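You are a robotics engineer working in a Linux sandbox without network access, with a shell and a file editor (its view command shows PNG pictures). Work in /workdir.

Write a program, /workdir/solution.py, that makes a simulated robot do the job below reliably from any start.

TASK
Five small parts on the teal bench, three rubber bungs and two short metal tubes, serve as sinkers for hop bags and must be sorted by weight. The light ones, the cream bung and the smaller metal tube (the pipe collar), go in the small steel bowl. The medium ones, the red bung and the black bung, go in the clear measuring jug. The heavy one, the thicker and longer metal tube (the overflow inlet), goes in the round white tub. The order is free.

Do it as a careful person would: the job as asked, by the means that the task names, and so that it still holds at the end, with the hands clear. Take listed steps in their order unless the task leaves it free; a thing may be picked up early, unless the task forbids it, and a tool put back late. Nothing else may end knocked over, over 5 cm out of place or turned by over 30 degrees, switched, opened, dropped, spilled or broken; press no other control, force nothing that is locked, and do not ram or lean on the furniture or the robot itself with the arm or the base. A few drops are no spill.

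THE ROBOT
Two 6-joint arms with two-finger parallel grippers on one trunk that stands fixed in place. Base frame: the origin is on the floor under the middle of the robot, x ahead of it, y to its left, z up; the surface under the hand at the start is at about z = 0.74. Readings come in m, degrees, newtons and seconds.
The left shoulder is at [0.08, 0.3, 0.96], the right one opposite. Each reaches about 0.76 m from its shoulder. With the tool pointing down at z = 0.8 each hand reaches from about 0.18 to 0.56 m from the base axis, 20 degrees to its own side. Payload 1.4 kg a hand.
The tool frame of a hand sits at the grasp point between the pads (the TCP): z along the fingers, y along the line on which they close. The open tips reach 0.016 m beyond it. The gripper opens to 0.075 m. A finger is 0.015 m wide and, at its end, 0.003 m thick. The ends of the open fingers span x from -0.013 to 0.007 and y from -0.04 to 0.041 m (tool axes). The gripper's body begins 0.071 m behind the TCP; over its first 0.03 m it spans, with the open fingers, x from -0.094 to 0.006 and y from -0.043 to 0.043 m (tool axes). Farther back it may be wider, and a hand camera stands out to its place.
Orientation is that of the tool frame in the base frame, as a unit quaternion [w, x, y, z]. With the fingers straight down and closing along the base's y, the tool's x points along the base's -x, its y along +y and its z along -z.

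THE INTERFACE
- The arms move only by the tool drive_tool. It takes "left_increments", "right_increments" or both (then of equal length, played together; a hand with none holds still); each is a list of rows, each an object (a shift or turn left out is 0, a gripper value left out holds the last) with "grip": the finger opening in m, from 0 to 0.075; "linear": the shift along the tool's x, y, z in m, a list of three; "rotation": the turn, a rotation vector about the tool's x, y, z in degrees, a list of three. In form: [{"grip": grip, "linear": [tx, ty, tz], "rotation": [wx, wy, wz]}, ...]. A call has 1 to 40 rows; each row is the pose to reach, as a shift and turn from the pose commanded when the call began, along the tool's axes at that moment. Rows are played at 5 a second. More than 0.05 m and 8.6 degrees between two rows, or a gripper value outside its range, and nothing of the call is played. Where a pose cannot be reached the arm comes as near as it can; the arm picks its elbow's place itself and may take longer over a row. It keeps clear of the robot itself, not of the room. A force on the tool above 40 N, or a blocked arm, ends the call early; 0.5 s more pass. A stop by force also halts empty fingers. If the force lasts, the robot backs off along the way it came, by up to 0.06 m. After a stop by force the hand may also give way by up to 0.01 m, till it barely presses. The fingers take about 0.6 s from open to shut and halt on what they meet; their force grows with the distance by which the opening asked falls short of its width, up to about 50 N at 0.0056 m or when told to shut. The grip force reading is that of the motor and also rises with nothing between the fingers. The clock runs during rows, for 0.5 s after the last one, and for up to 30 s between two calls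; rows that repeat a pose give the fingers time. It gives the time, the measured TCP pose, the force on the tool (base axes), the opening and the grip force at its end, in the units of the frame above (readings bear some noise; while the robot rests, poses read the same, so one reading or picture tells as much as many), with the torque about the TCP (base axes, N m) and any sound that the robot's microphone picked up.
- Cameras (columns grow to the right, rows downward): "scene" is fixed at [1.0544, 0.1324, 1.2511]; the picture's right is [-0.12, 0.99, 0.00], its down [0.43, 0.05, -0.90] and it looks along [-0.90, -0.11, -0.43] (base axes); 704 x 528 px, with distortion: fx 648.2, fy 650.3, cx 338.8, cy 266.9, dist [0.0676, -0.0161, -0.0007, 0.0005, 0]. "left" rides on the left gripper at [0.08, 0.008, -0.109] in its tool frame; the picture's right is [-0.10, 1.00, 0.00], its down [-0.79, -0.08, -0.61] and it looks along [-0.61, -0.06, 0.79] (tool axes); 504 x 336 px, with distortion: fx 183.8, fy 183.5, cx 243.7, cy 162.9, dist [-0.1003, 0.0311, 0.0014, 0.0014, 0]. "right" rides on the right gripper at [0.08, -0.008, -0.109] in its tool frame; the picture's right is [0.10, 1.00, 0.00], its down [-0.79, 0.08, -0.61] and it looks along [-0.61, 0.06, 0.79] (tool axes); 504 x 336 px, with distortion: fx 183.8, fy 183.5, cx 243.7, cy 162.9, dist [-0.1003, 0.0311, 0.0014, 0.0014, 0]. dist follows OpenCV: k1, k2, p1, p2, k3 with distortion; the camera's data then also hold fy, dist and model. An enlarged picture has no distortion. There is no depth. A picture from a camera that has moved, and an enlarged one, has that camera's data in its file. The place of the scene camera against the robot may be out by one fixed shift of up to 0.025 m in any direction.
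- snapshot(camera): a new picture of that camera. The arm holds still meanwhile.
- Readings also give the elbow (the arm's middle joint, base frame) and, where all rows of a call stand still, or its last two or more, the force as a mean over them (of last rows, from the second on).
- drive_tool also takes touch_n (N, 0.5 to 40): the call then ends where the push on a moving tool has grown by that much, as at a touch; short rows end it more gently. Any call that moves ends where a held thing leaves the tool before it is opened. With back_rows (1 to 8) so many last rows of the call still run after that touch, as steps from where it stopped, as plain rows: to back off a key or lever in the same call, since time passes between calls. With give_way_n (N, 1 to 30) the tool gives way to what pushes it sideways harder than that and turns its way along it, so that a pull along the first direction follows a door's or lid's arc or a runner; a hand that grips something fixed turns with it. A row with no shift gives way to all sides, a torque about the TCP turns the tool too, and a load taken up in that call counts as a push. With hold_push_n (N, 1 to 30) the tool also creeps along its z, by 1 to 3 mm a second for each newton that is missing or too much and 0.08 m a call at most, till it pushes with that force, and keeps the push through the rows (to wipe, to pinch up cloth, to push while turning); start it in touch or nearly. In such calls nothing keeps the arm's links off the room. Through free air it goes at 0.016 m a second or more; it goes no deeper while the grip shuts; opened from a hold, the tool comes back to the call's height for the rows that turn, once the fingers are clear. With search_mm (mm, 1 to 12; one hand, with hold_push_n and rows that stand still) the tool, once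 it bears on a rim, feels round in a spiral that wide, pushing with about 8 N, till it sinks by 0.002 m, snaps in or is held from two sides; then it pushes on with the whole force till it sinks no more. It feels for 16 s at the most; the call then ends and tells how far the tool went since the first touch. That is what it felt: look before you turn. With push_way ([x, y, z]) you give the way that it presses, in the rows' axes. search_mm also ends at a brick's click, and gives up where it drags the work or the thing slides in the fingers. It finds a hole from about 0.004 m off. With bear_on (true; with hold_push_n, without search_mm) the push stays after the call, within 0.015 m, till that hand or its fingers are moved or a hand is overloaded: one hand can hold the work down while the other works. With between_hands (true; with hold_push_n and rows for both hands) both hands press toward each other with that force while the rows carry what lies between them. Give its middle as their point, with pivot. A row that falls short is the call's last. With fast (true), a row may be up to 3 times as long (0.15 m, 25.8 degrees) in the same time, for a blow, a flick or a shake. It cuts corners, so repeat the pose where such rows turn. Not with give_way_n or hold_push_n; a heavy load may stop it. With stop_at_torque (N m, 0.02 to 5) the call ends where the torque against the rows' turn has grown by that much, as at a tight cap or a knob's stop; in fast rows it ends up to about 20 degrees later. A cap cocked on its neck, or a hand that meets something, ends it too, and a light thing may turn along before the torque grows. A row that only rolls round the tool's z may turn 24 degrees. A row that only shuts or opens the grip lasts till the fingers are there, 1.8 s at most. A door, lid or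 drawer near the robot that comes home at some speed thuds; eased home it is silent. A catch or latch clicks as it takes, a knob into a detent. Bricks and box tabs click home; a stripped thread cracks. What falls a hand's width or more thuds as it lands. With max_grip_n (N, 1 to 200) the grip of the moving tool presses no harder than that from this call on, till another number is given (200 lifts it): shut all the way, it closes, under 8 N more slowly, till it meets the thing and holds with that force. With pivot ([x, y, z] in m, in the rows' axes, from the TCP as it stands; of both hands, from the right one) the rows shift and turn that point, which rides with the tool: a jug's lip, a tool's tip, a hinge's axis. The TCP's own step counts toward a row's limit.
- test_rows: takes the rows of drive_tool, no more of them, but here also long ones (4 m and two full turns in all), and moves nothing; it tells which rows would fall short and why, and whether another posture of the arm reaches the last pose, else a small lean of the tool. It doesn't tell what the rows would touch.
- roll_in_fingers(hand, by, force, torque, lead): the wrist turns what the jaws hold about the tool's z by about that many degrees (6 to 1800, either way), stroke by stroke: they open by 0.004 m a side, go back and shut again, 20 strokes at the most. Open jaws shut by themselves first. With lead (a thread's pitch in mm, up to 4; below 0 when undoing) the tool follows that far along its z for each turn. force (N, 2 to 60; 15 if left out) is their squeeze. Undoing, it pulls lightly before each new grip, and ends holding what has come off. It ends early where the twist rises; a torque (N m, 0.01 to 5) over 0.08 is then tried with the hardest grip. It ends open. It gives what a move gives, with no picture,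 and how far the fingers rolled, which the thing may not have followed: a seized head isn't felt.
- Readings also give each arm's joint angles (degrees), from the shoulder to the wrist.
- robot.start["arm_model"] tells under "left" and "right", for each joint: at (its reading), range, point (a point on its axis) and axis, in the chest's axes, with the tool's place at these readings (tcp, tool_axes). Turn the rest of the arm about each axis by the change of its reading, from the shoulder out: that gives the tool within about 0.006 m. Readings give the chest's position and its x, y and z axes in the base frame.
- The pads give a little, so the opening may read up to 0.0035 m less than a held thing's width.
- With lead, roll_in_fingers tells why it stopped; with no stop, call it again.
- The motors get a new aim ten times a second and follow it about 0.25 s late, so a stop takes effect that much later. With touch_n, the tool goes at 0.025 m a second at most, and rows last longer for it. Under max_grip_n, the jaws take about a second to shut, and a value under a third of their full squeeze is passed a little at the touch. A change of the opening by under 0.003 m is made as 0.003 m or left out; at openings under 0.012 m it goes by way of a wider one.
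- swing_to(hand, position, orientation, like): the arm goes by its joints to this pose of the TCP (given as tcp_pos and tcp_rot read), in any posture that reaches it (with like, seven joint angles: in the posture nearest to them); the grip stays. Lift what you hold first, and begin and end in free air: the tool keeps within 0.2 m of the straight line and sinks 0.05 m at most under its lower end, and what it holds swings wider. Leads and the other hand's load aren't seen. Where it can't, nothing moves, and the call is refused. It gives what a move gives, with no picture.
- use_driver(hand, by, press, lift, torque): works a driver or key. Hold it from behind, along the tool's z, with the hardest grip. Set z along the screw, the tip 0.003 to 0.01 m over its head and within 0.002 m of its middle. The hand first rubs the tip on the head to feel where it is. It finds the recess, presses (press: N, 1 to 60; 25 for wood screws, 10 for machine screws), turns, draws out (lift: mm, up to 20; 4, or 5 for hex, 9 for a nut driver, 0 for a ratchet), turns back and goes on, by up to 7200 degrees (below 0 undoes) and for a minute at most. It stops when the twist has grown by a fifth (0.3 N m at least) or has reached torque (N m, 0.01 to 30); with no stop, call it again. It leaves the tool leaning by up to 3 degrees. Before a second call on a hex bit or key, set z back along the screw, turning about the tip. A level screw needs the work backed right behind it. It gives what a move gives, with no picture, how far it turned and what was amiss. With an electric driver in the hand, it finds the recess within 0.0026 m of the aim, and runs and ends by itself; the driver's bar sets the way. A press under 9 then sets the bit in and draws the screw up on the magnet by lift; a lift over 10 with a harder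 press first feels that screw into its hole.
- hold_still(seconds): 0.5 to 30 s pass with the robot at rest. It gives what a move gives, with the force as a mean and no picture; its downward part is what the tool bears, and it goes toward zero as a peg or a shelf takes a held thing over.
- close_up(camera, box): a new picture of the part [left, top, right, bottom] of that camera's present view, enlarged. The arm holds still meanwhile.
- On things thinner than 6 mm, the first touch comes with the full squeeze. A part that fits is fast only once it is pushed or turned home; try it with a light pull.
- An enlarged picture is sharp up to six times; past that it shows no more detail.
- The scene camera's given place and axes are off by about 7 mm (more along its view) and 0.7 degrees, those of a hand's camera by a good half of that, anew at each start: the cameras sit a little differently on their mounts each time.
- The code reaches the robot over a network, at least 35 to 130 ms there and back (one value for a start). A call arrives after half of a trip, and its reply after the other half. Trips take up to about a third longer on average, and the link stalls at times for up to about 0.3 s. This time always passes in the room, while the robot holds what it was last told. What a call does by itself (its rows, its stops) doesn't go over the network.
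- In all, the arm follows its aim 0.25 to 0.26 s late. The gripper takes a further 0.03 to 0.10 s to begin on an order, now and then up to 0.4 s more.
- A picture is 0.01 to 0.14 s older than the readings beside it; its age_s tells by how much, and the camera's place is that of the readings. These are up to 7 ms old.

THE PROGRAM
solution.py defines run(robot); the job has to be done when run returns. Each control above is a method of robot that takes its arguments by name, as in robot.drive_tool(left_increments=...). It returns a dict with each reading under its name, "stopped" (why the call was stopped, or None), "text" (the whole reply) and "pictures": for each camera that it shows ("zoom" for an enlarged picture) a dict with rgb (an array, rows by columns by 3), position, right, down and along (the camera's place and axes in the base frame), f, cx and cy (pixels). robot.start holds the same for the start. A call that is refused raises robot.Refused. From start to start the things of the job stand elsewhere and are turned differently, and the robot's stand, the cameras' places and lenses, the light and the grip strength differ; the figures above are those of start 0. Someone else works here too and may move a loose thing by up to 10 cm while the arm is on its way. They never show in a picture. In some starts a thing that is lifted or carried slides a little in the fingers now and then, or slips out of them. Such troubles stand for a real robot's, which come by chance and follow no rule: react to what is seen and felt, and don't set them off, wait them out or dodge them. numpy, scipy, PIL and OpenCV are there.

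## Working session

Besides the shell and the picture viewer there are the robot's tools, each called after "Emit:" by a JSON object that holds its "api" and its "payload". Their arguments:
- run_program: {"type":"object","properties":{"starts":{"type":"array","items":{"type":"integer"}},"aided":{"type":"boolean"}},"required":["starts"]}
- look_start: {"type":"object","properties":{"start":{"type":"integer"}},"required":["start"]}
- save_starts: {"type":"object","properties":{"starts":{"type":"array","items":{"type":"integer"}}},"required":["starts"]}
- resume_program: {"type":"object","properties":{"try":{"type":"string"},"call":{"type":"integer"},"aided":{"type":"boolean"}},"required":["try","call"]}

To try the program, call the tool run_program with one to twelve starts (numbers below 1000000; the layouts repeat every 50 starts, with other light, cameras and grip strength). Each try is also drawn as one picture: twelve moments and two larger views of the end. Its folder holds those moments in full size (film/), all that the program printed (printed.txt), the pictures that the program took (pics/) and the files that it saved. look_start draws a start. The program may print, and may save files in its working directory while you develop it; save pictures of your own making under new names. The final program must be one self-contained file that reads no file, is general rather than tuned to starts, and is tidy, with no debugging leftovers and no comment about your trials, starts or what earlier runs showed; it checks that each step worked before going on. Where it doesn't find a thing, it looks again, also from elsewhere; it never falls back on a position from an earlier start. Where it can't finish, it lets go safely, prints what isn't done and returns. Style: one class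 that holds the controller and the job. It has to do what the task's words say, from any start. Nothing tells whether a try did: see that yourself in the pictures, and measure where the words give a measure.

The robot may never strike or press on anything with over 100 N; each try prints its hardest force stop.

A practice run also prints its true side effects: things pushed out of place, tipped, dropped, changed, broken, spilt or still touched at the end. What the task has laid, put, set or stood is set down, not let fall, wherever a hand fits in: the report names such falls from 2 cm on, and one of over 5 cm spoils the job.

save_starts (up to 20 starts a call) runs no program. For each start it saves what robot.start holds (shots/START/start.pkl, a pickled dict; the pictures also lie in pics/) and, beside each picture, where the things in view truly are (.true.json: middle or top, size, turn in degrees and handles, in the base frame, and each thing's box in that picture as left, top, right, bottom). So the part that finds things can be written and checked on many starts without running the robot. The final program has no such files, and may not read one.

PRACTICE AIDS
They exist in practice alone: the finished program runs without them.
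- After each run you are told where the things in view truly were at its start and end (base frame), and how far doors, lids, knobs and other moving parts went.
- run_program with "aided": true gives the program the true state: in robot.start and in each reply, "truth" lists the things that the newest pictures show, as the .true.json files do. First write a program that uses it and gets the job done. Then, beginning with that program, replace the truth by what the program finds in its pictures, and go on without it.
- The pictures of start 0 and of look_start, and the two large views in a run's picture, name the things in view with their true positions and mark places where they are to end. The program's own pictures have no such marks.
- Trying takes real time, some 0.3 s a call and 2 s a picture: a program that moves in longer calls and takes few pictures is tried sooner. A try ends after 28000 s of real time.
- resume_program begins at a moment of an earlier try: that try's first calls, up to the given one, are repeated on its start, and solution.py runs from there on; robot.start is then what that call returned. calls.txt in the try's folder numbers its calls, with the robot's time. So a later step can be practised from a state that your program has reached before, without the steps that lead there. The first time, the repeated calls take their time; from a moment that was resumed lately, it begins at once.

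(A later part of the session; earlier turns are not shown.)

Emit:
{"api": "run_program", "payload": {"starts": [68,71,73,79], "aided": true}}

```text
start 68: the program ran to its end; ended at 351 s after 295 calls; force stops 0; side effects: none; picture: runs/018_start68/film.png
truly, at the start (base frame, m): pipe collar middle [0.41, 0.27, 0.749], turned -90.0 degrees; weighing bowl middle [0.554, 0.282, 0.763], turned -102.0 degrees; rubber bung middle [0.442, 0.201, 0.754], turned 151.0 degrees; rubber bung middle [0.334, -0.074, 0.754], turned 137.0 degrees; measuring jug middle [0.594, 0.055, 0.812], turned -81.0 degrees; rubber bung middle [0.323, 0.135, 0.754], turned 143.0 degrees; overflow inlet middle [0.4, -0.14, 0.753], turned -90.0 degrees; grist tub middle [0.558, -0.165, 0.783], turned -90.0 degrees; teaspoon middle [0.57, -0.47, 0.747], turned -85.0 degrees; yeast glass middle [0.695, -0.31, 0.79], turned -90.0 degrees; lid middle [0.725, -0.11, 0.829], turned -83.0 degrees; hop jar middle [0.725, -0.11, 0.786], turned -83.0 degrees; lid middle [0.65, -0.64, 0.859], turned -102.0 degrees; grain scoop middle [0.765, 0.13, 0.761], turned -87.0 degrees; malt jar middle [0.65, -0.64, 0.801], turned -102.0 degrees
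truly, at the end (base frame, m): pipe collar middle [0.553, 0.264, 0.756], turned -86.0 degrees; weighing bowl middle [0.554, 0.282, 0.763], turned -102.0 degrees; rubber bung middle [0.553, 0.297, 0.761], turned 166.0 degrees; measuring jug middle [0.598, 0.053, 0.812], turned -81.0 degrees; overflow inlet middle [0.558, -0.166, 0.757], turned -75.0 degrees; grist tub middle [0.558, -0.165, 0.783], turned -90.0 degrees; teaspoon middle [0.57, -0.47, 0.747], turned -85.0 degrees; left bench drawer middle [0.45, 0.26, 0.628], slid to 0.0 (shut 0.0, open 0.34); right bench drawer middle [0.45, -0.64, 0.628], slid to 0.0 (shut 0.0, open 0.34); middle bench drawer middle [0.45, -0.19, 0.628], slid to 0.0 (shut 0.0, open 0.34); lid middle [0.65, -0.64, 0.859], turned -102.0 degrees
truly, parts that move: middle bench drawer slides from 0 (shut) to 340 (open) mm: 0 at the start, 0 to 0 on the way, 0 at the end; left bench drawer slides from 0 (shut) to 340 (open) mm: 0 at the start, 0 to 0 on the way, 0 at the end; right bench drawer slides from 0 (shut) to 340 (open) mm: 0 at the start, 0 to 0 on the way, 0 at the end; kitchen scale tare button slides from 0 (shut) to 2 (open) mm: -0 at the start, -0 to -0 on the way, -0 at the end
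calls 296 clock 350.6 cpu 79

start 71: the program ran to its end; ended at 358 s after 298 calls; force stops 0; side effects: none; picture: runs/018_start71/film.png
truly, at the start (base frame, m): pipe collar middle [0.36, 0.22, 0.749], turned -90.0 degrees; weighing bowl middle [0.539, 0.279, 0.763], turned -172.0 degrees; rubber bung middle [0.42, 0.222, 0.754], turned 34.0 degrees; rubber bung middle [0.251, -0.011, 0.754], turned -160.0 degrees; measuring jug middle [0.574, 0.049, 0.812], turned 75.0 degrees; rubber bung middle [0.382, 0.144, 0.754], turned -20.0 degrees; overflow inlet middle [0.35, -0.19, 0.753], turned -90.0 degrees; grist tub middle [0.52, -0.155, 0.783], turned -81.0 degrees; yeast glass middle [0.645, -0.36, 0.79], turned -90.0 degrees; teaspoon middle [0.52, -0.52, 0.747], turned -85.0 degrees; lid middle [0.675, -0.16, 0.829], turned -83.0 degrees; hop jar middle [0.675, -0.16, 0.786], turned -83.0 degrees; kitchen scale tare button middle [0.764, -0.175, 0.759], slid to -0.0 (shut 0.0, open 0.002); grain scoop middle [0.715, 0.08, 0.761], turned -87.0 degrees; lid middle [0.6, -0.69, 0.859], turned -102.0 degrees; malt jar middle [0.6, -0.69, 0.801], turned -102.0 degrees
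truly, at the end (base frame, m): pipe collar middle [0.538, 0.26, 0.756], turned -88.0 degrees; weighing bowl middle [0.539, 0.279, 0.763], turned -172.0 degrees; rubber bung middle [0.538, 0.294, 0.761], turned 49.0 degrees; measuring jug middle [0.576, 0.048, 0.812], turned 75.0 degrees; overflow inlet middle [0.52, -0.155, 0.757], turned -75.0 degrees; grist tub middle [0.52, -0.155, 0.783], turned -82.0 degrees; teaspoon middle [0.52, -0.52, 0.747], turned -85.0 degrees; middle bench drawer middle [0.4, -0.24, 0.628], slid to 0.0 (shut 0.0, open 0.34); yeast glass middle [0.645, -0.36, 0.79], turned -90.0 degrees; lid middle [0.6, -0.69, 0.859], turned -102.0 degrees; malt jar middle [0.6, -0.69, 0.801], turned -102.0 degrees
truly, parts that move: kitchen scale tare button slides from 0 (shut) to 2 (open) mm: -0 at the start, -0 to -0 on the way, -0 at the end; middle bench drawer slides from 0 (shut) to 340 (open) mm: 0 at the start, 0 to 0 on the way, 0 at the end
calls 299 clock 358.0 cpu 86

start 73: the program ran to its end; ended at 394 s after 320 calls; force stops 0; side effects: none; picture: runs/018_start73/film.png
truly, at the start (base frame, m): pipe collar middle [0.41, 0.27, 0.749], turned -90.0 degrees; weighing bowl middle [0.603, 0.305, 0.763], turned -4.0 degrees; rubber bung middle [0.322, 0.142, 0.754], turned -106.0 degrees; rubber bung middle [0.438, -0.023, 0.754], turned 49.0 degrees; measuring jug middle [0.62, 0.097, 0.812], turned 67.0 degrees; rubber bung middle [0.459, 0.111, 0.754], turned 140.0 degrees; overflow inlet middle [0.4, -0.14, 0.753], turned -90.0 degrees; grist tub middle [0.502, -0.262, 0.783], turned 8.0 degrees; teaspoon middle [0.57, -0.47, 0.747], turned -85.0 degrees; yeast glass middle [0.695, -0.31, 0.79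], turned -90.0 degrees; lid middle [0.725, -0.11, 0.829], turned -83.0 degrees; hop jar middle [0.725, -0.11, 0.786], turned -83.0 degrees; crown cap middle [0.74, -0.5, 0.743], turned -90.0 degrees; lid middle [0.65, -0.64, 0.859], turned -102.0 degrees; grain scoop middle [0.765, 0.13, 0.761], turned -87.0 degrees; malt jar middle [0.65, -0.64, 0.801], turned -102.0 degrees
truly, at the end (base frame, m): pipe collar middle [0.604, 0.326, 0.756], turned -92.0 degrees; weighing bowl middle [0.603, 0.305, 0.763], turned -4.0 degrees; rubber bung middle [0.603, 0.291, 0.761], turned -75.0 degrees; measuring jug middle [0.624, 0.096, 0.812], turned 67.0 degrees; overflow inlet middle [0.548, -0.303, 0.757], turned -89.0 degrees; grist tub middle [0.549, -0.303, 0.783], turned 8.0 degrees; teaspoon middle [0.57, -0.47, 0.747], turned -85.0 degrees; left bench drawer middle [0.45, 0.26, 0.628], slid to 0.0 (shut 0.0, open 0.34); right bench drawer middle [0.45, -0.64, 0.628], slid to 0.0 (shut 0.0, open 0.34); middle bench drawer middle [0.45, -0.19, 0.628], slid to 0.0 (shut 0.0, open 0.34); lid middle [0.65, -0.64, 0.859], turned -102.0 degrees
truly, parts that move: middle bench drawer slides from 0 (shut) to 340 (open) mm: 0 at the start, 0 to 0 on the way, 0 at the end; left bench drawer slides from 0 (shut) to 340 (open) mm: 0 at the start, 0 to 0 on the way, 0 at the end; right bench drawer slides from 0 (shut) to 340 (open) mm: 0 at the start, 0 to 0 on the way, 0 at the end; kitchen scale tare button slides from 0 (shut) to 2 (open) mm: -0 at the start, -0 to -0 on the way, -0 at the end
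Setback: the right hand finds no room.
calls 321 clock 394.1 cpu 84

start 79: the program ran to its end; ended at 366 s after 296 calls; force stops 0; side effects: none; picture: runs/018_start79/film.png
truly, at the start (base frame, m): pipe collar middle [0.41, 0.22, 0.749], turned -90.0 degrees; weighing bowl middle [0.617, 0.208, 0.763], turned 7.0 degrees; rubber bung middle [0.441, 0.128, 0.754], turned 77.0 degrees; rubber bung middle [0.328, -0.114, 0.754], turned -81.0 degrees; measuring jug middle [0.586, 0.026, 0.812], turned -38.0 degrees; rubber bung middle [0.41, -0.073, 0.754], turned 149.0 degrees; overflow inlet middle [0.4, -0.19, 0.753], turned -90.0 degrees; grist tub middle [0.541, -0.307, 0.783], turned 79.0 degrees; yeast glass middle [0.695, -0.36, 0.79], turned -90.0 degrees; teaspoon middle [0.57, -0.52, 0.747], turned -85.0 degrees; lid middle [0.725, -0.16, 0.829], turned -83.0 degrees; hop jar middle [0.725, -0.16, 0.786], turned -83.0 degrees; grain scoop middle [0.765, 0.08, 0.761], turned -87.0 degrees
truly, at the end (base frame, m): pipe collar middle [0.622, 0.226, 0.756], turned -105.0 degrees; weighing bowl middle [0.617, 0.208, 0.763], turned 7.0 degrees; rubber bung middle [0.612, 0.191, 0.761], turned 93.0 degrees; measuring jug middle [0.591, 0.024, 0.812], turned -39.0 degrees; grist tub middle [0.541, -0.307, 0.783], turned 79.0 degrees; teaspoon middle [0.57, -0.52, 0.747], turned -85.0 degrees; middle bench drawer middle [0.45, -0.24, 0.628], slid to 0.0 (shut 0.0, open 0.34); left bench drawer middle [0.45, 0.21, 0.628], slid to 0.0 (shut 0.0, open 0.34); yeast glass middle [0.695, -0.36, 0.79], turned -90.0 degrees
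truly, parts that move: middle bench drawer slides from 0 (shut) to 340 (open) mm: 0 at the start, 0 to 0 on the way, 0 at the end; left bench drawer slides from 0 (shut) to 340 (open) mm: 0 at the start, 0 to 0 on the way, 0 at the end; kitchen scale tare button slides from 0 (shut) to 2 (open) mm: -0 at the start, -0 to -0 on the way, -0 at the end
calls 297 clock 366.1 cpu 82
```

```bash
cd /workdir; ls; ls src; ls runs | tail -20; wc -l src/*.py
```

```text
dev
pics
runs
shots
solution.py
src
start0
a_head.py
b_class.py
build.sh
cover.py
cover2.py
coversum.py
ev.py
ev2.py
ev3.py
ev4.py
ev_events.sh
forces.py
fz.py
harness.py
moves.py
rep.py
replay.py
show.py
sol.py
stats.py
t1.py
tips.py
015_start68
015_start71
015_start72
015_start73
015_start75
015_start77
015_start78
015_start79
016_start53
016_start58
016_start68
016_start71
016_start77
017_start68
017_start71
017_start73
018_start68
018_start71
018_start73
018_start79
   442 src/a_head.py
   787 src/b_class.py
    42 src/cover.py
    18 src/cover2.py
     6 src/coversum.py
    16 src/ev.py
    24 src/ev2.py
    18 src/ev3.py
    14 src/ev4.py
     7 src/forces.py
    14 src/fz.py
   118 src/harness.py
    12 src/moves.py
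    55 src/rep.py
    34 src/replay.py
    15 src/show.py
  1229 src/sol.py
    19 src/stats.py
     3 src/t1.py
    17 src/tips.py
  2890 total
```

```bash
cd /workdir; cat src/a_head.py
```

```text
"""Sort five small parts into three vessels, guided by the two hand cameras.

The mottled bench top ties all pictures together, which corrects the arms' readings.
Parts and vessels are found and followed by their outlines against the teal bench.
Grasps, releases and paths are chosen on a height map of everything that was found.

A pose is [x, y, z, heading, pitch] in m and degrees: the fingers close level, across
the heading, and lean from straight down toward the heading by the pitch.
A place is [x, y, yaw] of a thing on the bench.
"""
from itertools import combinations, product
from types import SimpleNamespace

import cv2
import numpy as np
from scipy.spatial.transform import Rotation

BENCH = 0.74
WORK_AREA = (0.168, 0.76, -0.58, 0.58)
BETWEEN_ARMS = (0.32, 0.0)

# Every thing is a cut cone. size: radius at the foot, radius at the head, length.
# looks, for shiny things: the same for the piece that doesn't mirror the bench, and that
# piece's rise over the middle. hollow: radii and heights of a vessel's inside.
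VESSELS = {
    "steel bowl": dict(size=(0.030, 0.060, 0.046), looks=(0.060, 0.060, 0.002, 0.022),
                       hollow=((0.030, 0.045, 0.054, 0.058), (0.006, 0.014, 0.030, 0.046)),
                       margin=0.005),
    "measuring jug": dict(size=(0.050, 0.060, 0.145), hollow=((0.047, 0.057), (0.004, 0.145)),
                          margin=0.009),
    "white tub": dict(size=(0.069, 0.077, 0.085), hollow=((0.066, 0.074), (0.004, 0.085)),
                      margin=0.007),
}
HANDLE_REACH, SPOUT_REACH = 0.099, 0.075
UNKNOWN, TEAL, RED, LIGHT, DARK = range(5)
BUNG, TUBE = ("upright", "inverted", "lying"), ("lying",)
PARTS = {
    "cream bung": dict(size=(0.0148, 0.018, 0.028), postures=BUNG, colours=(LIGHT,),
                       goal="steel bowl"),
    "pipe collar": dict(size=(0.0087, 0.0087, 0.045), looks=(0.007, 0.007, 0.045, 0.001),
                        postures=TUBE, colours=(LIGHT, DARK), goal="steel bowl"),
    "overflow inlet": dict(size=(0.013, 0.013, 0.075), looks=(0.0105, 0.0105, 0.075, 0.0015),
                           postures=TUBE, colours=(LIGHT, DARK), goal="white tub"),
    "black bung": dict(size=(0.020, 0.024, 0.028), postures=BUNG, colours=(DARK,),
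                       goal="measuring jug"),
    "red bung": dict(size=(0.0175, 0.021, 0.028), postures=BUNG, colours=(RED,),
                     goal="measuring jug"),
}

# The robot. FINGER: z, rear x, front x and thickness of a finger in the tool frame.
JOINTS = [0, 1, 3, 4, 5, 6]
FINGER = np.array([(-0.066, 0.007, -0.094, 0.024), (-0.052, 0.007, -0.094, 0.024),
                   (-0.036, 0.007, -0.064, 0.016), (-0.018, 0.007, -0.042, 0.010),
                   (0.016, 0.005, -0.008, 0.003)])
WIDE_OPEN = 0.075
PLATFORM_FRONT, PLATFORM_TOP = 0.15, 0.85
# How far an arm may be off: six joint zeros, shift and tilt of its foot, shift and turn
# of its camera.
ERROR_SPREAD = np.r_[np.radians([1, 1, 1, 4, 4, 4]), 0.015, 0.010, 0.008, np.radians([1, 1]),
                     [0.005] * 3, np.radians([0.4] * 3)]
VIEW_SPREAD = np.r_[[0.0007] * 3, np.radians([0.15] * 3)]

# Poses of the left hand; the right hand's are their mirror images.
PARK = (0.29, 0.42, 0.96, -5, 10)
LOOKOUTS = ((0.36, 0.30, 0.95, 0, 0), (0.50, 0.30, 0.97, 15, 27), (0.47, 0.10, 0.97, -30, 30),
            (0.30, 0.02, 0.96, -85, 5), (0.27, 0.06, 0.95, -20, -5), (0.34, 0.20, 0.97, 45, 5))

# The map of the bench's pattern.
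CELL, PATCH = 0.002, 14
MAP = np.stack(np.meshgrid(np.arange(0.1, 0.9, CELL), np.arange(-0.64, 0.64, CELL), BENCH,
                           indexing="ij"), -1)[:, :, 0]

FLOOR_GAP = 0.003       # left between the bench or a vessel's floor and what is lowered
TRAVEL_MARGIN = 0.022   # kept from all things on the way
OVERHEAD = 0.93         # above everything on the bench
GRIP_FORCE = 30
TOUCH_FORCE = 6.5


# ---------------------------------------------------------------- geometry

def batches(rows, most):
    return np.array_split(rows, (len(rows) - 1) // most + 1)


def unit(vectors):
    return vectors / (np.linalg.norm(vectors, axis=-1, keepdims=True) + 1e-12)


def turn(rotation_vectors):
    return Rotation.from_rotvec(rotation_vectors).as_matrix()


def turn_between(first, second):
    """Rotation vectors, in base axes, that take the first frames to the second."""
    return Rotation.from_matrix(second @ np.swapaxes(first, -1, -2)).as_rotvec()


def cross_matrices(vectors):
    return np.cross(np.eye(3), vectors[:, None, :])


def directions(degrees):
    return np.stack([np.cos(np.radians(degrees)), np.sin(np.radians(degrees))], -1)


def tool_axes(poses):
    angles = np.c_[poses[:, 3], -poses[:, 4]]
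    return Rotation.from_euler("ZY", angles, degrees=True).as_matrix() * [-1, 1, -1]


def polar(arm, point):
    """Distance and bearing of a point from the arm's foot."""
    x, y = np.asarray(point[:2]) - arm.foot[:2]
    return np.hypot(x, y), np.degrees(np.arctan2(y, x))


def forward(arm, joints):
    """Tool places and axes as the robot reads them, and the joints' axes and points."""
    frame = np.tile(np.eye(3), (len(joints), 1, 1))
    shift = np.zeros((len(joints), 3))
    axes, points = [], []
    for i in range(6):
        axes.append(frame @ arm.axis[i])
        points.append(frame @ arm.point[i] + shift)
        frame = frame @ turn(np.outer(joints[:, i] - arm.home[i], arm.axis[i]))
        shift = points[i] - frame @ arm.point[i]
    return frame @ arm.tcp + shift, frame @ arm.tool, np.stack(axes, 1), np.stack(points, 1)


def inverse(arm, places, frames):
    """Joint angles, elbow up, at which the robot reads these tool poses, and the miss."""
    joints = np.tile(arm.home, (len(places), 1))
    bearings = np.arctan2(places[:, 1] - arm.foot[1], places[:, 0] - arm.foot[0])
    joints[:, 0] = bearings * arm.axis[0, 2]
    for _ in range(25):
        tcp, tool, axes, points = forward(arm, joints)
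        error = np.c_[places - tcp, 0.2 * turn_between(tool, frames)]
        miss = np.linalg.norm(error, axis=1)
        if miss.max() < 2e-5:
            break
        slope = np.concatenate([np.cross(axes, tcp[:, None] - points), 0.2 * axes], 2)
        step = np.linalg.solve(slope @ slope.transpose(0, 2, 1) + 1e-4 * np.eye(6),
                               slope @ error[..., None])[..., 0]
        joints += step / np.maximum(1, np.abs(step).max(1, keepdims=True) / 0.4)
        joints[:, 2] = np.maximum(joints[:, 2], np.radians(20))
    return joints, miss


def true_tool(arm, joints, errors):
    """Where the tool really is at these joint readings."""
    tcp, tool = forward(arm, joints + errors[:6])[:2]
    tilt = turn([errors[9], errors[10], 0])
    return (tcp - arm.foot) @ tilt.T + arm.foot + errors[6:9], tilt @ tool


def true_mount(arm, errors):
    """Place and axes of the hand's camera in the tool frame."""
    return arm.mount.place + errors[11:14], turn(errors[14:17]) @ arm.mount.axes


def true_camera(arm, joints, errors):
    tcp, tool = true_tool(arm, joints, errors)
    place, axes = true_mount(arm, errors)
    return tcp + tool @ place, tool @ axes


def joints_for(arm, poses):
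    """Joint readings that truly give these poses, and whether each is in easy reach."""
    tilt = turn([arm.errors[9], arm.errors[10], 0])
    places = (poses[:, :3] - arm.foot - arm.errors[6:9]) @ tilt + arm.foot
    joints, miss = inverse(arm, places, tilt.T @ tool_axes(poses))
    joints -= arm.errors[:6]
    inside = (joints > arm.limits[:, 0]) & (joints < arm.limits[:, 1])
    return joints, inside.all(1) & (miss < 0.001)


def strain(arm, poses):
    """A cost for poses with a straight elbow, at which the arm sways; infinite out of reach."""
    joints, reached = joints_for(arm, poses)
    return np.where(reached, np.maximum(0, 70 - np.degrees(joints[:, 2])) ** 2 / 300, np.inf)


def box_points(x, y, z, spacing=0.011):
    """Points round the edge of a rectangle at one z."""
    xs = np.linspace(*x, int(abs(x[1] - x[0]) / spacing) + 2)
    ys = np.linspace(*y, int(abs(y[1] - y[0]) / spacing) + 2)
    return [(a, b, z) for a, b in product(xs, ys) if a in x or b in y]


def hand_pieces(opening):
    """The hand as convex clouds of points in the tool frame: the fingers, rail and body
    (which its own camera sees), then the wrist and the camera on its stick."""
    finger = []
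    for z in np.linspace(FINGER[0, 0], FINGER[-1, 0], 17):
        rear, front, thickness = (np.interp(z, FINGER[:, 0], FINGER[:, i]) for i in (1, 2, 3))
        finger += box_points((front, rear), (opening / 2, opening / 2 + thickness), z, 0.014)
    finger = np.array(finger)
    rail = [p for z in (-0.060, -0.082) for p in box_points((-0.094, 0.006), (-0.043, 0.043), z)]
    ring = directions(np.arange(0, 360, 30))
    body = [(x - 0.044, y, z) for x, y in 0.029 * ring for z in (-0.082, -0.11, -0.14)]
    wrist = [(x - 0.044, y, z) for x, y in 0.040 * ring for z in (-0.17, -0.20, -0.23)]
    wrist += box_points((-0.145, -0.08), (-0.035, 0.035), -0.135, 0.02)
    camera = [p for z in (-0.104, -0.14) for p in box_points((0.072, 0.106), (-0.022, 0.022), z)]
    camera += box_points((-0.015, 0.07), (-0.012, 0.012), -0.117)
    return [np.array(piece) for piece in (finger, finger * [1, -1, 1], rail, body, wrist, camera)]


def solid(thing, places, posture):
    """Middles and axes (foot to head) of a thing at these places."""
    foot, head, length = thing.size
    if posture == "lying":
        slant = np.arctan2(head - foot, length)
        height = (foot + head) / 2 * np.cos(slant)
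    else:
        slant = np.pi / 2 if posture == "upright" else -np.pi / 2
        height = length / 2
    ones = np.ones(len(places))
    return (np.c_[places[:, :2], (BENCH + height) * ones],
            np.c_[np.cos(slant) * directions(places[:, 2]), np.sin(slant) * ones])


def skin(part):
    """Points on the surface of a part where it now is."""
    (middle,), (axis,) = solid(part, part.place[None], part.posture)
    foot, head, length = part.size
    across = np.r_[directions(part.place[2] + 90), 0]
    ring = directions(np.arange(0, 360, 30)) @ [across, np.cross(axis, across)]
    return np.concatenate([middle + (s - 0.5) * length * axis + (foot + s * (head - foot)) * ring
                           for s in np.linspace(0, 1, 5)])


def tallness(thing):
    return 2 * thing.size[1] if thing.posture == "lying" else thing.size[2]


def gap_to(thing, xy):
    """Level distance of points from a thing's footprint; below zero within a round one."""
    offset = xy - thing.place[:2]
    if thing.posture != "lying":
        return np.hypot(offset[..., 0], offset[..., 1]) - thing.size[1]
    along = np.abs(offset @ directions(thing.place[2])) - thing.size[2] / 2
    across = np.abs(offset @ directions(thing.place[2] + 90)) - thing.size[1]
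    return np.hypot(np.maximum(along, 0), np.maximum(across, 0))


# ---------------------------------------------------------------- pictures

def project(view, points):
    """Pixels of points in a view; what lies behind the camera falls far outside."""
    local = (points - view.place) @ view.axes
    depth = np.maximum(local[..., 2], 1e-4)
    x, y = local[..., 0] / depth, local[..., 1] / depth
    square = np.minimum(x * x + y * y, 4.5)
    k1, k2, p1, p2, k3 = view.distortion
    stretch = 1 + square * (k1 + square * (k2 + square * k3))
    x, y = np.clip(x, -9, 9), np.clip(y, -9, 9)
    return np.stack([x * stretch + 2 * p1 * x * y + p2 * (square + 2 * x * x),
                     y * stretch + 2 * p2 * x * y + p1 * (square + 2 * y * y)],
                    -1) * view.focal + view.centre


def labels_at(view, pixels):
    height, width = view.labels.shape
    columns = np.clip(pixels[..., 0] + 0.5, 0, width - 1).astype(np.intp)
    rows = np.clip(pixels[..., 1] + 0.5, 0, height - 1).astype(np.intp)
    return view.labels[rows, columns]


def sample(image, pixels):
    return cv2.remap(image, pixels.astype(np.float32), None, cv2.INTER_LINEAR)


def classify(rgb):
    """How teal each pixel is (above zero on the bench), and its colour label."""
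    red, green, blue = np.moveaxis(cv2.GaussianBlur(rgb.astype(np.float32), (0, 0), 0.8) + 4, 2, 0)
    teal = np.log((green + blue) / (2 * red))
    bluish = blue > 0.95 * green
    sure = bluish & (teal > 0.35)
    if sure.sum() < 500:
        return teal - 0.3, np.full(teal.shape, UNKNOWN, np.uint8)
    teal -= np.median(teal[sure]) - 0.33
    brightness = green / np.median(green[sure])
    labels = np.where(brightness > 1.5, LIGHT, DARK).astype(np.uint8)
    labels[teal < -0.7] = RED
    # Strong colours bleed over their edges, so next to them the line is drawn half way.
    teal -= np.minimum(0, (cv2.erode(teal, np.ones((7, 7))) + 0.33) / 2)
    labels[bluish & (teal > 0)] = TEAL
    labels[(brightness < 0.5) & (np.abs(teal - 0.05) < 0.2)] = UNKNOWN
    return teal, labels


def draw_pattern(view):
    """Lay the bench's pattern, as this view shows it, out on the map."""
    bench = cv2.morphologyEx(np.uint8(view.labels == TEAL), cv2.MORPH_OPEN, np.ones((5, 5)))
    bench = cv2.erode(bench, np.ones((7, 7))).astype(np.float32)
    pixels = project(view, MAP)
    sharp = ((MAP - view.place) ** 2).sum(-1) < view.place[2] - BENCH
    view.cover = np.float32(sharp & (sample(bench, pixels) > 0.5))

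    def blur(image, width):
        return (cv2.GaussianBlur(image * view.cover, (0, 0), width)
                / (cv2.GaussianBlur(view.cover, (0, 0), width) + 1e-6))

    teal = sample(view.teal, pixels)
    band = (blur(teal, 1) - blur(teal, 6)) * view.cover
    view.pattern = band / (np.sqrt(blur(band * band, 10)) + 0.005)


def match_patterns(first, second, reach, stride):
    """Rays, in each camera's own axes, to spots of the bench that both views show."""
    size = (2 * PATCH + 1,) * 2
    usable = (cv2.blur(first.cover, size) > 0.75) & (cv2.blur(second.cover, size) > 0.6)
    border = PATCH + reach
    spots = []
    for i, j in np.argwhere(usable[border:-border:stride, border:-border:stride]) * stride + border:
        fit = cv2.matchTemplate(second.pattern[i - border:i + border + 1, j - border:j + border + 1],
                                first.pattern[i - PATCH:i + PATCH + 1, j - PATCH:j + PATCH + 1],
                                cv2.TM_CCORR_NORMED)
        a, b = np.unravel_index(fit.argmax(), fit.shape)
        if fit[a, b] > 0.55 and 0 < min(a, b) and max(a, b) < 2 * reach:
            fine = [0.5 * (low - high) / (low - 2 * peak + high - 1e-9)
                    for low, peak, high in (fit[a - 1:a + 2, b], fit[a, b - 1:b + 2])]
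            shift = (np.array([a, b]) + fine - reach) * CELL
            spots.append((MAP[i, j], MAP[i, j] + np.r_[shift, 0]))
    if len(spots) < 4:
        return None
    spots = np.array(spots)
    return SimpleNamespace(first=first, second=second,
                           rays=unit((spots[:, 0] - first.place) @ first.axes),
                           twins=unit((spots[:, 1] - second.place) @ second.axes))


def match_misfit(match):
    """By what angle the matched rays miss each other on the bench, and the slope of that
    to the shift and turn of both cameras."""
    first, second = match.first, match.second
    rays, twins = match.rays @ first.axes.T, match.twins @ second.axes.T
    sights = rays * (BENCH - first.place[2]) / rays[:, 2:]
    slide = np.eye(3) - rays[:, :, None] * [0, 0, 1] / rays[:, 2:, None]
    back = first.place + sights - second.place
    seen = unit(back)
    swing = ((np.eye(3) - seen[:, :, None] * seen[:, None, :])
             / np.linalg.norm(back, axis=1)[:, None, None])
    return seen - twins, np.concatenate([swing @ slide, -swing @ slide @ cross_matrices(sights),
                                         -swing, cross_matrices(twins)], 2)


def outline(view, thing, places, posture, count):
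    """A thing's outline from the camera, for each place: points on it, their outward
    normals, their shares of its length and the size of a pixel there."""
    middles, axes = solid(thing, places, posture)
    foot, head, length, rise = thing.looks
    middles[:, 2] += rise
    eye = view.place - middles
    height = (eye * axes).sum(1, keepdims=True)
    toward = eye - height * axes
    limit = np.arccos(np.clip((foot + (head - foot) * (height / length + 0.5))
                              / (np.linalg.norm(toward, axis=1, keepdims=True) + 1e-9), -1, 1))
    steps = (np.arange(count) + 0.5) / count
    near, far = limit * (2 * steps - 1), limit + 2 * (np.pi - limit) * steps
    angles = np.stack([np.where(height < -length / 2, far, near),
                       np.where(height > length / 2, far, near),
                       limit + 0 * steps, -limit + 0 * steps], 1)[..., None]
    along = np.stack([0 * steps, 0 * steps + 1, steps, steps])[..., None]
    toward, axes = unit(toward)[:, None, None], axes[:, None, None]
    spokes = (along - 0.5) * length * axes + (foot + (head - foot) * along) * (
        np.cos(angles) * toward + np.sin(angles) * np.cross(axes, toward))
    sights = spokes - eye[:, None, None]
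    distances = np.linalg.norm(sights, axis=-1, keepdims=True)
    normals = np.cross(np.gradient(spokes, axis=2), sights) / distances ** 2
    shares = np.linalg.norm(normals, axis=-1)
    normals *= (np.sign((normals * spokes).sum(-1)) / (shares + 1e-12))[..., None]
    shares[:, 2:] *= ((limit > 0) & (limit < np.pi))[..., None]
    shares /= shares.sum((1, 2), keepdims=True)
    rows = len(places)
    return ((view.place + sights).reshape(rows, -1, 3), normals.reshape(rows, -1, 3),
            shares.reshape(rows, -1), distances.reshape(rows, -1) / view.focal[0])


def evidence(view, thing, places, posture, slack=0.002, count=8):
    """The shares of a thing's outline that a view bears out, belies and shows at all:
    for each place, at the foot, at the head and on both flanks."""
    points, normals, shares, pixel = outline(view, thing, places, posture, count)
    shares *= pixel < thing.looks[0] / 2.5
    step = normals * (slack + pixel)[..., None]
    inner = labels_at(view, project(view, points - step))
    outer = labels_at(view, project(view, points + step))
    tests = (inner > TEAL) & (outer == TEAL), inner == TEAL, (inner != UNKNOWN) & (outer != UNKNOWN)
    return (shares * tests).reshape(3, -1, 4, count).sum(-1)


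def rate(views, thing, places, posture, slack=0.002, count=8):
    """How well the views agree with a thing at each place: 1 at best."""
    borne, belied, shown = sum(evidence(view, thing, places, posture, slack, count)
                               for view in views)
    open_end = ((shown - borne) / (shown + 0.02))[:, :2].max(1) * (posture == "lying")
    return (borne - 1.5 * belied).sum(1) / (shown.sum(1) + 0.2) - 0.25 * open_end


def refine(views, thing, place, posture):
    """Fit a thing's place to the edges between it and the bench."""
    place = place.copy()
    offsets = np.arange(-6, 6.1, 0.5)
    for tolerance in (4, 2, 1, 1):
        normal, pull = np.diag([1e4, 1e4, 10, 2]), np.zeros(4)
        for view in views:
            points, normals, shares, pixel = (
                values[0] for values in outline(view, thing, place[None], posture, 12))
            spacing = np.clip(pixel, 0.0007, thing.looks[0] / 6)
            pixels = project(view, points[:, None]
                             + normals[:, None] * (spacing[:, None] * offsets)[..., None])
            teal, labels = sample(view.teal, pixels), labels_at(view, pixels)
            edge = ((teal[:, 2:-3] <= 0) & (teal[:, 3:-2] > 0)
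                    & (labels[:, :-5] > TEAL) & (labels[:, 5:] == TEAL))
            index = np.where(edge, np.abs(offsets[2:-3] + 0.25), np.inf).argmin(1) + 2
            inner, outer = (teal[np.arange(len(teal)), index + i] for i in (0, 1))
            misfit = spacing * (offsets[index] + 0.5 * np.clip(inner / (inner - outer - 1e-9), 0, 1))
            spread = 0.5 * pixel + 0.0004
            weight = 12 * shares * edge.any(1) / (spread ** 2 + (misfit / tolerance) ** 2)
            lever = points[:, :2] - place[:2]
            twist = lever[:, 0] * normals[:, 1] - lever[:, 1] * normals[:, 0]
            slope = np.c_[normals[:, :2], twist * (posture == "lying"), pixel]
            normal += slope.T @ (slope * weight[:, None])
            pull += slope.T @ (weight * misfit)
        step = np.linalg.solve(normal, pull)
        place += [step[0], step[1], np.degrees(step[2])]
    return place


def handle_gaps(views, jug):
    """For each bearing from the jug, in steps of 5 degrees: the angle to the nearest
    bearing at which the views leave room for its handle."""
    bearings = np.arange(0, 360, 5)
    bar = np.array([(0.092, z) for z in np.linspace(0.05, 0.11, 5)] + [(0.078, 0.126)])
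    points = np.zeros((len(bearings), len(bar), 3))
    points[..., :2] = jug.place[:2] + directions(bearings)[:, None] * bar[:, :1]
    points[..., 2] = BENCH + bar[:, 1]
    belied = sum((labels_at(view, project(view, points)) == TEAL).mean(1) for view in views)
    possible = bearings[belied < belied.min() + 0.4]
    return np.abs((bearings[:, None] - possible + 180) % 360 - 180).min(1)
```

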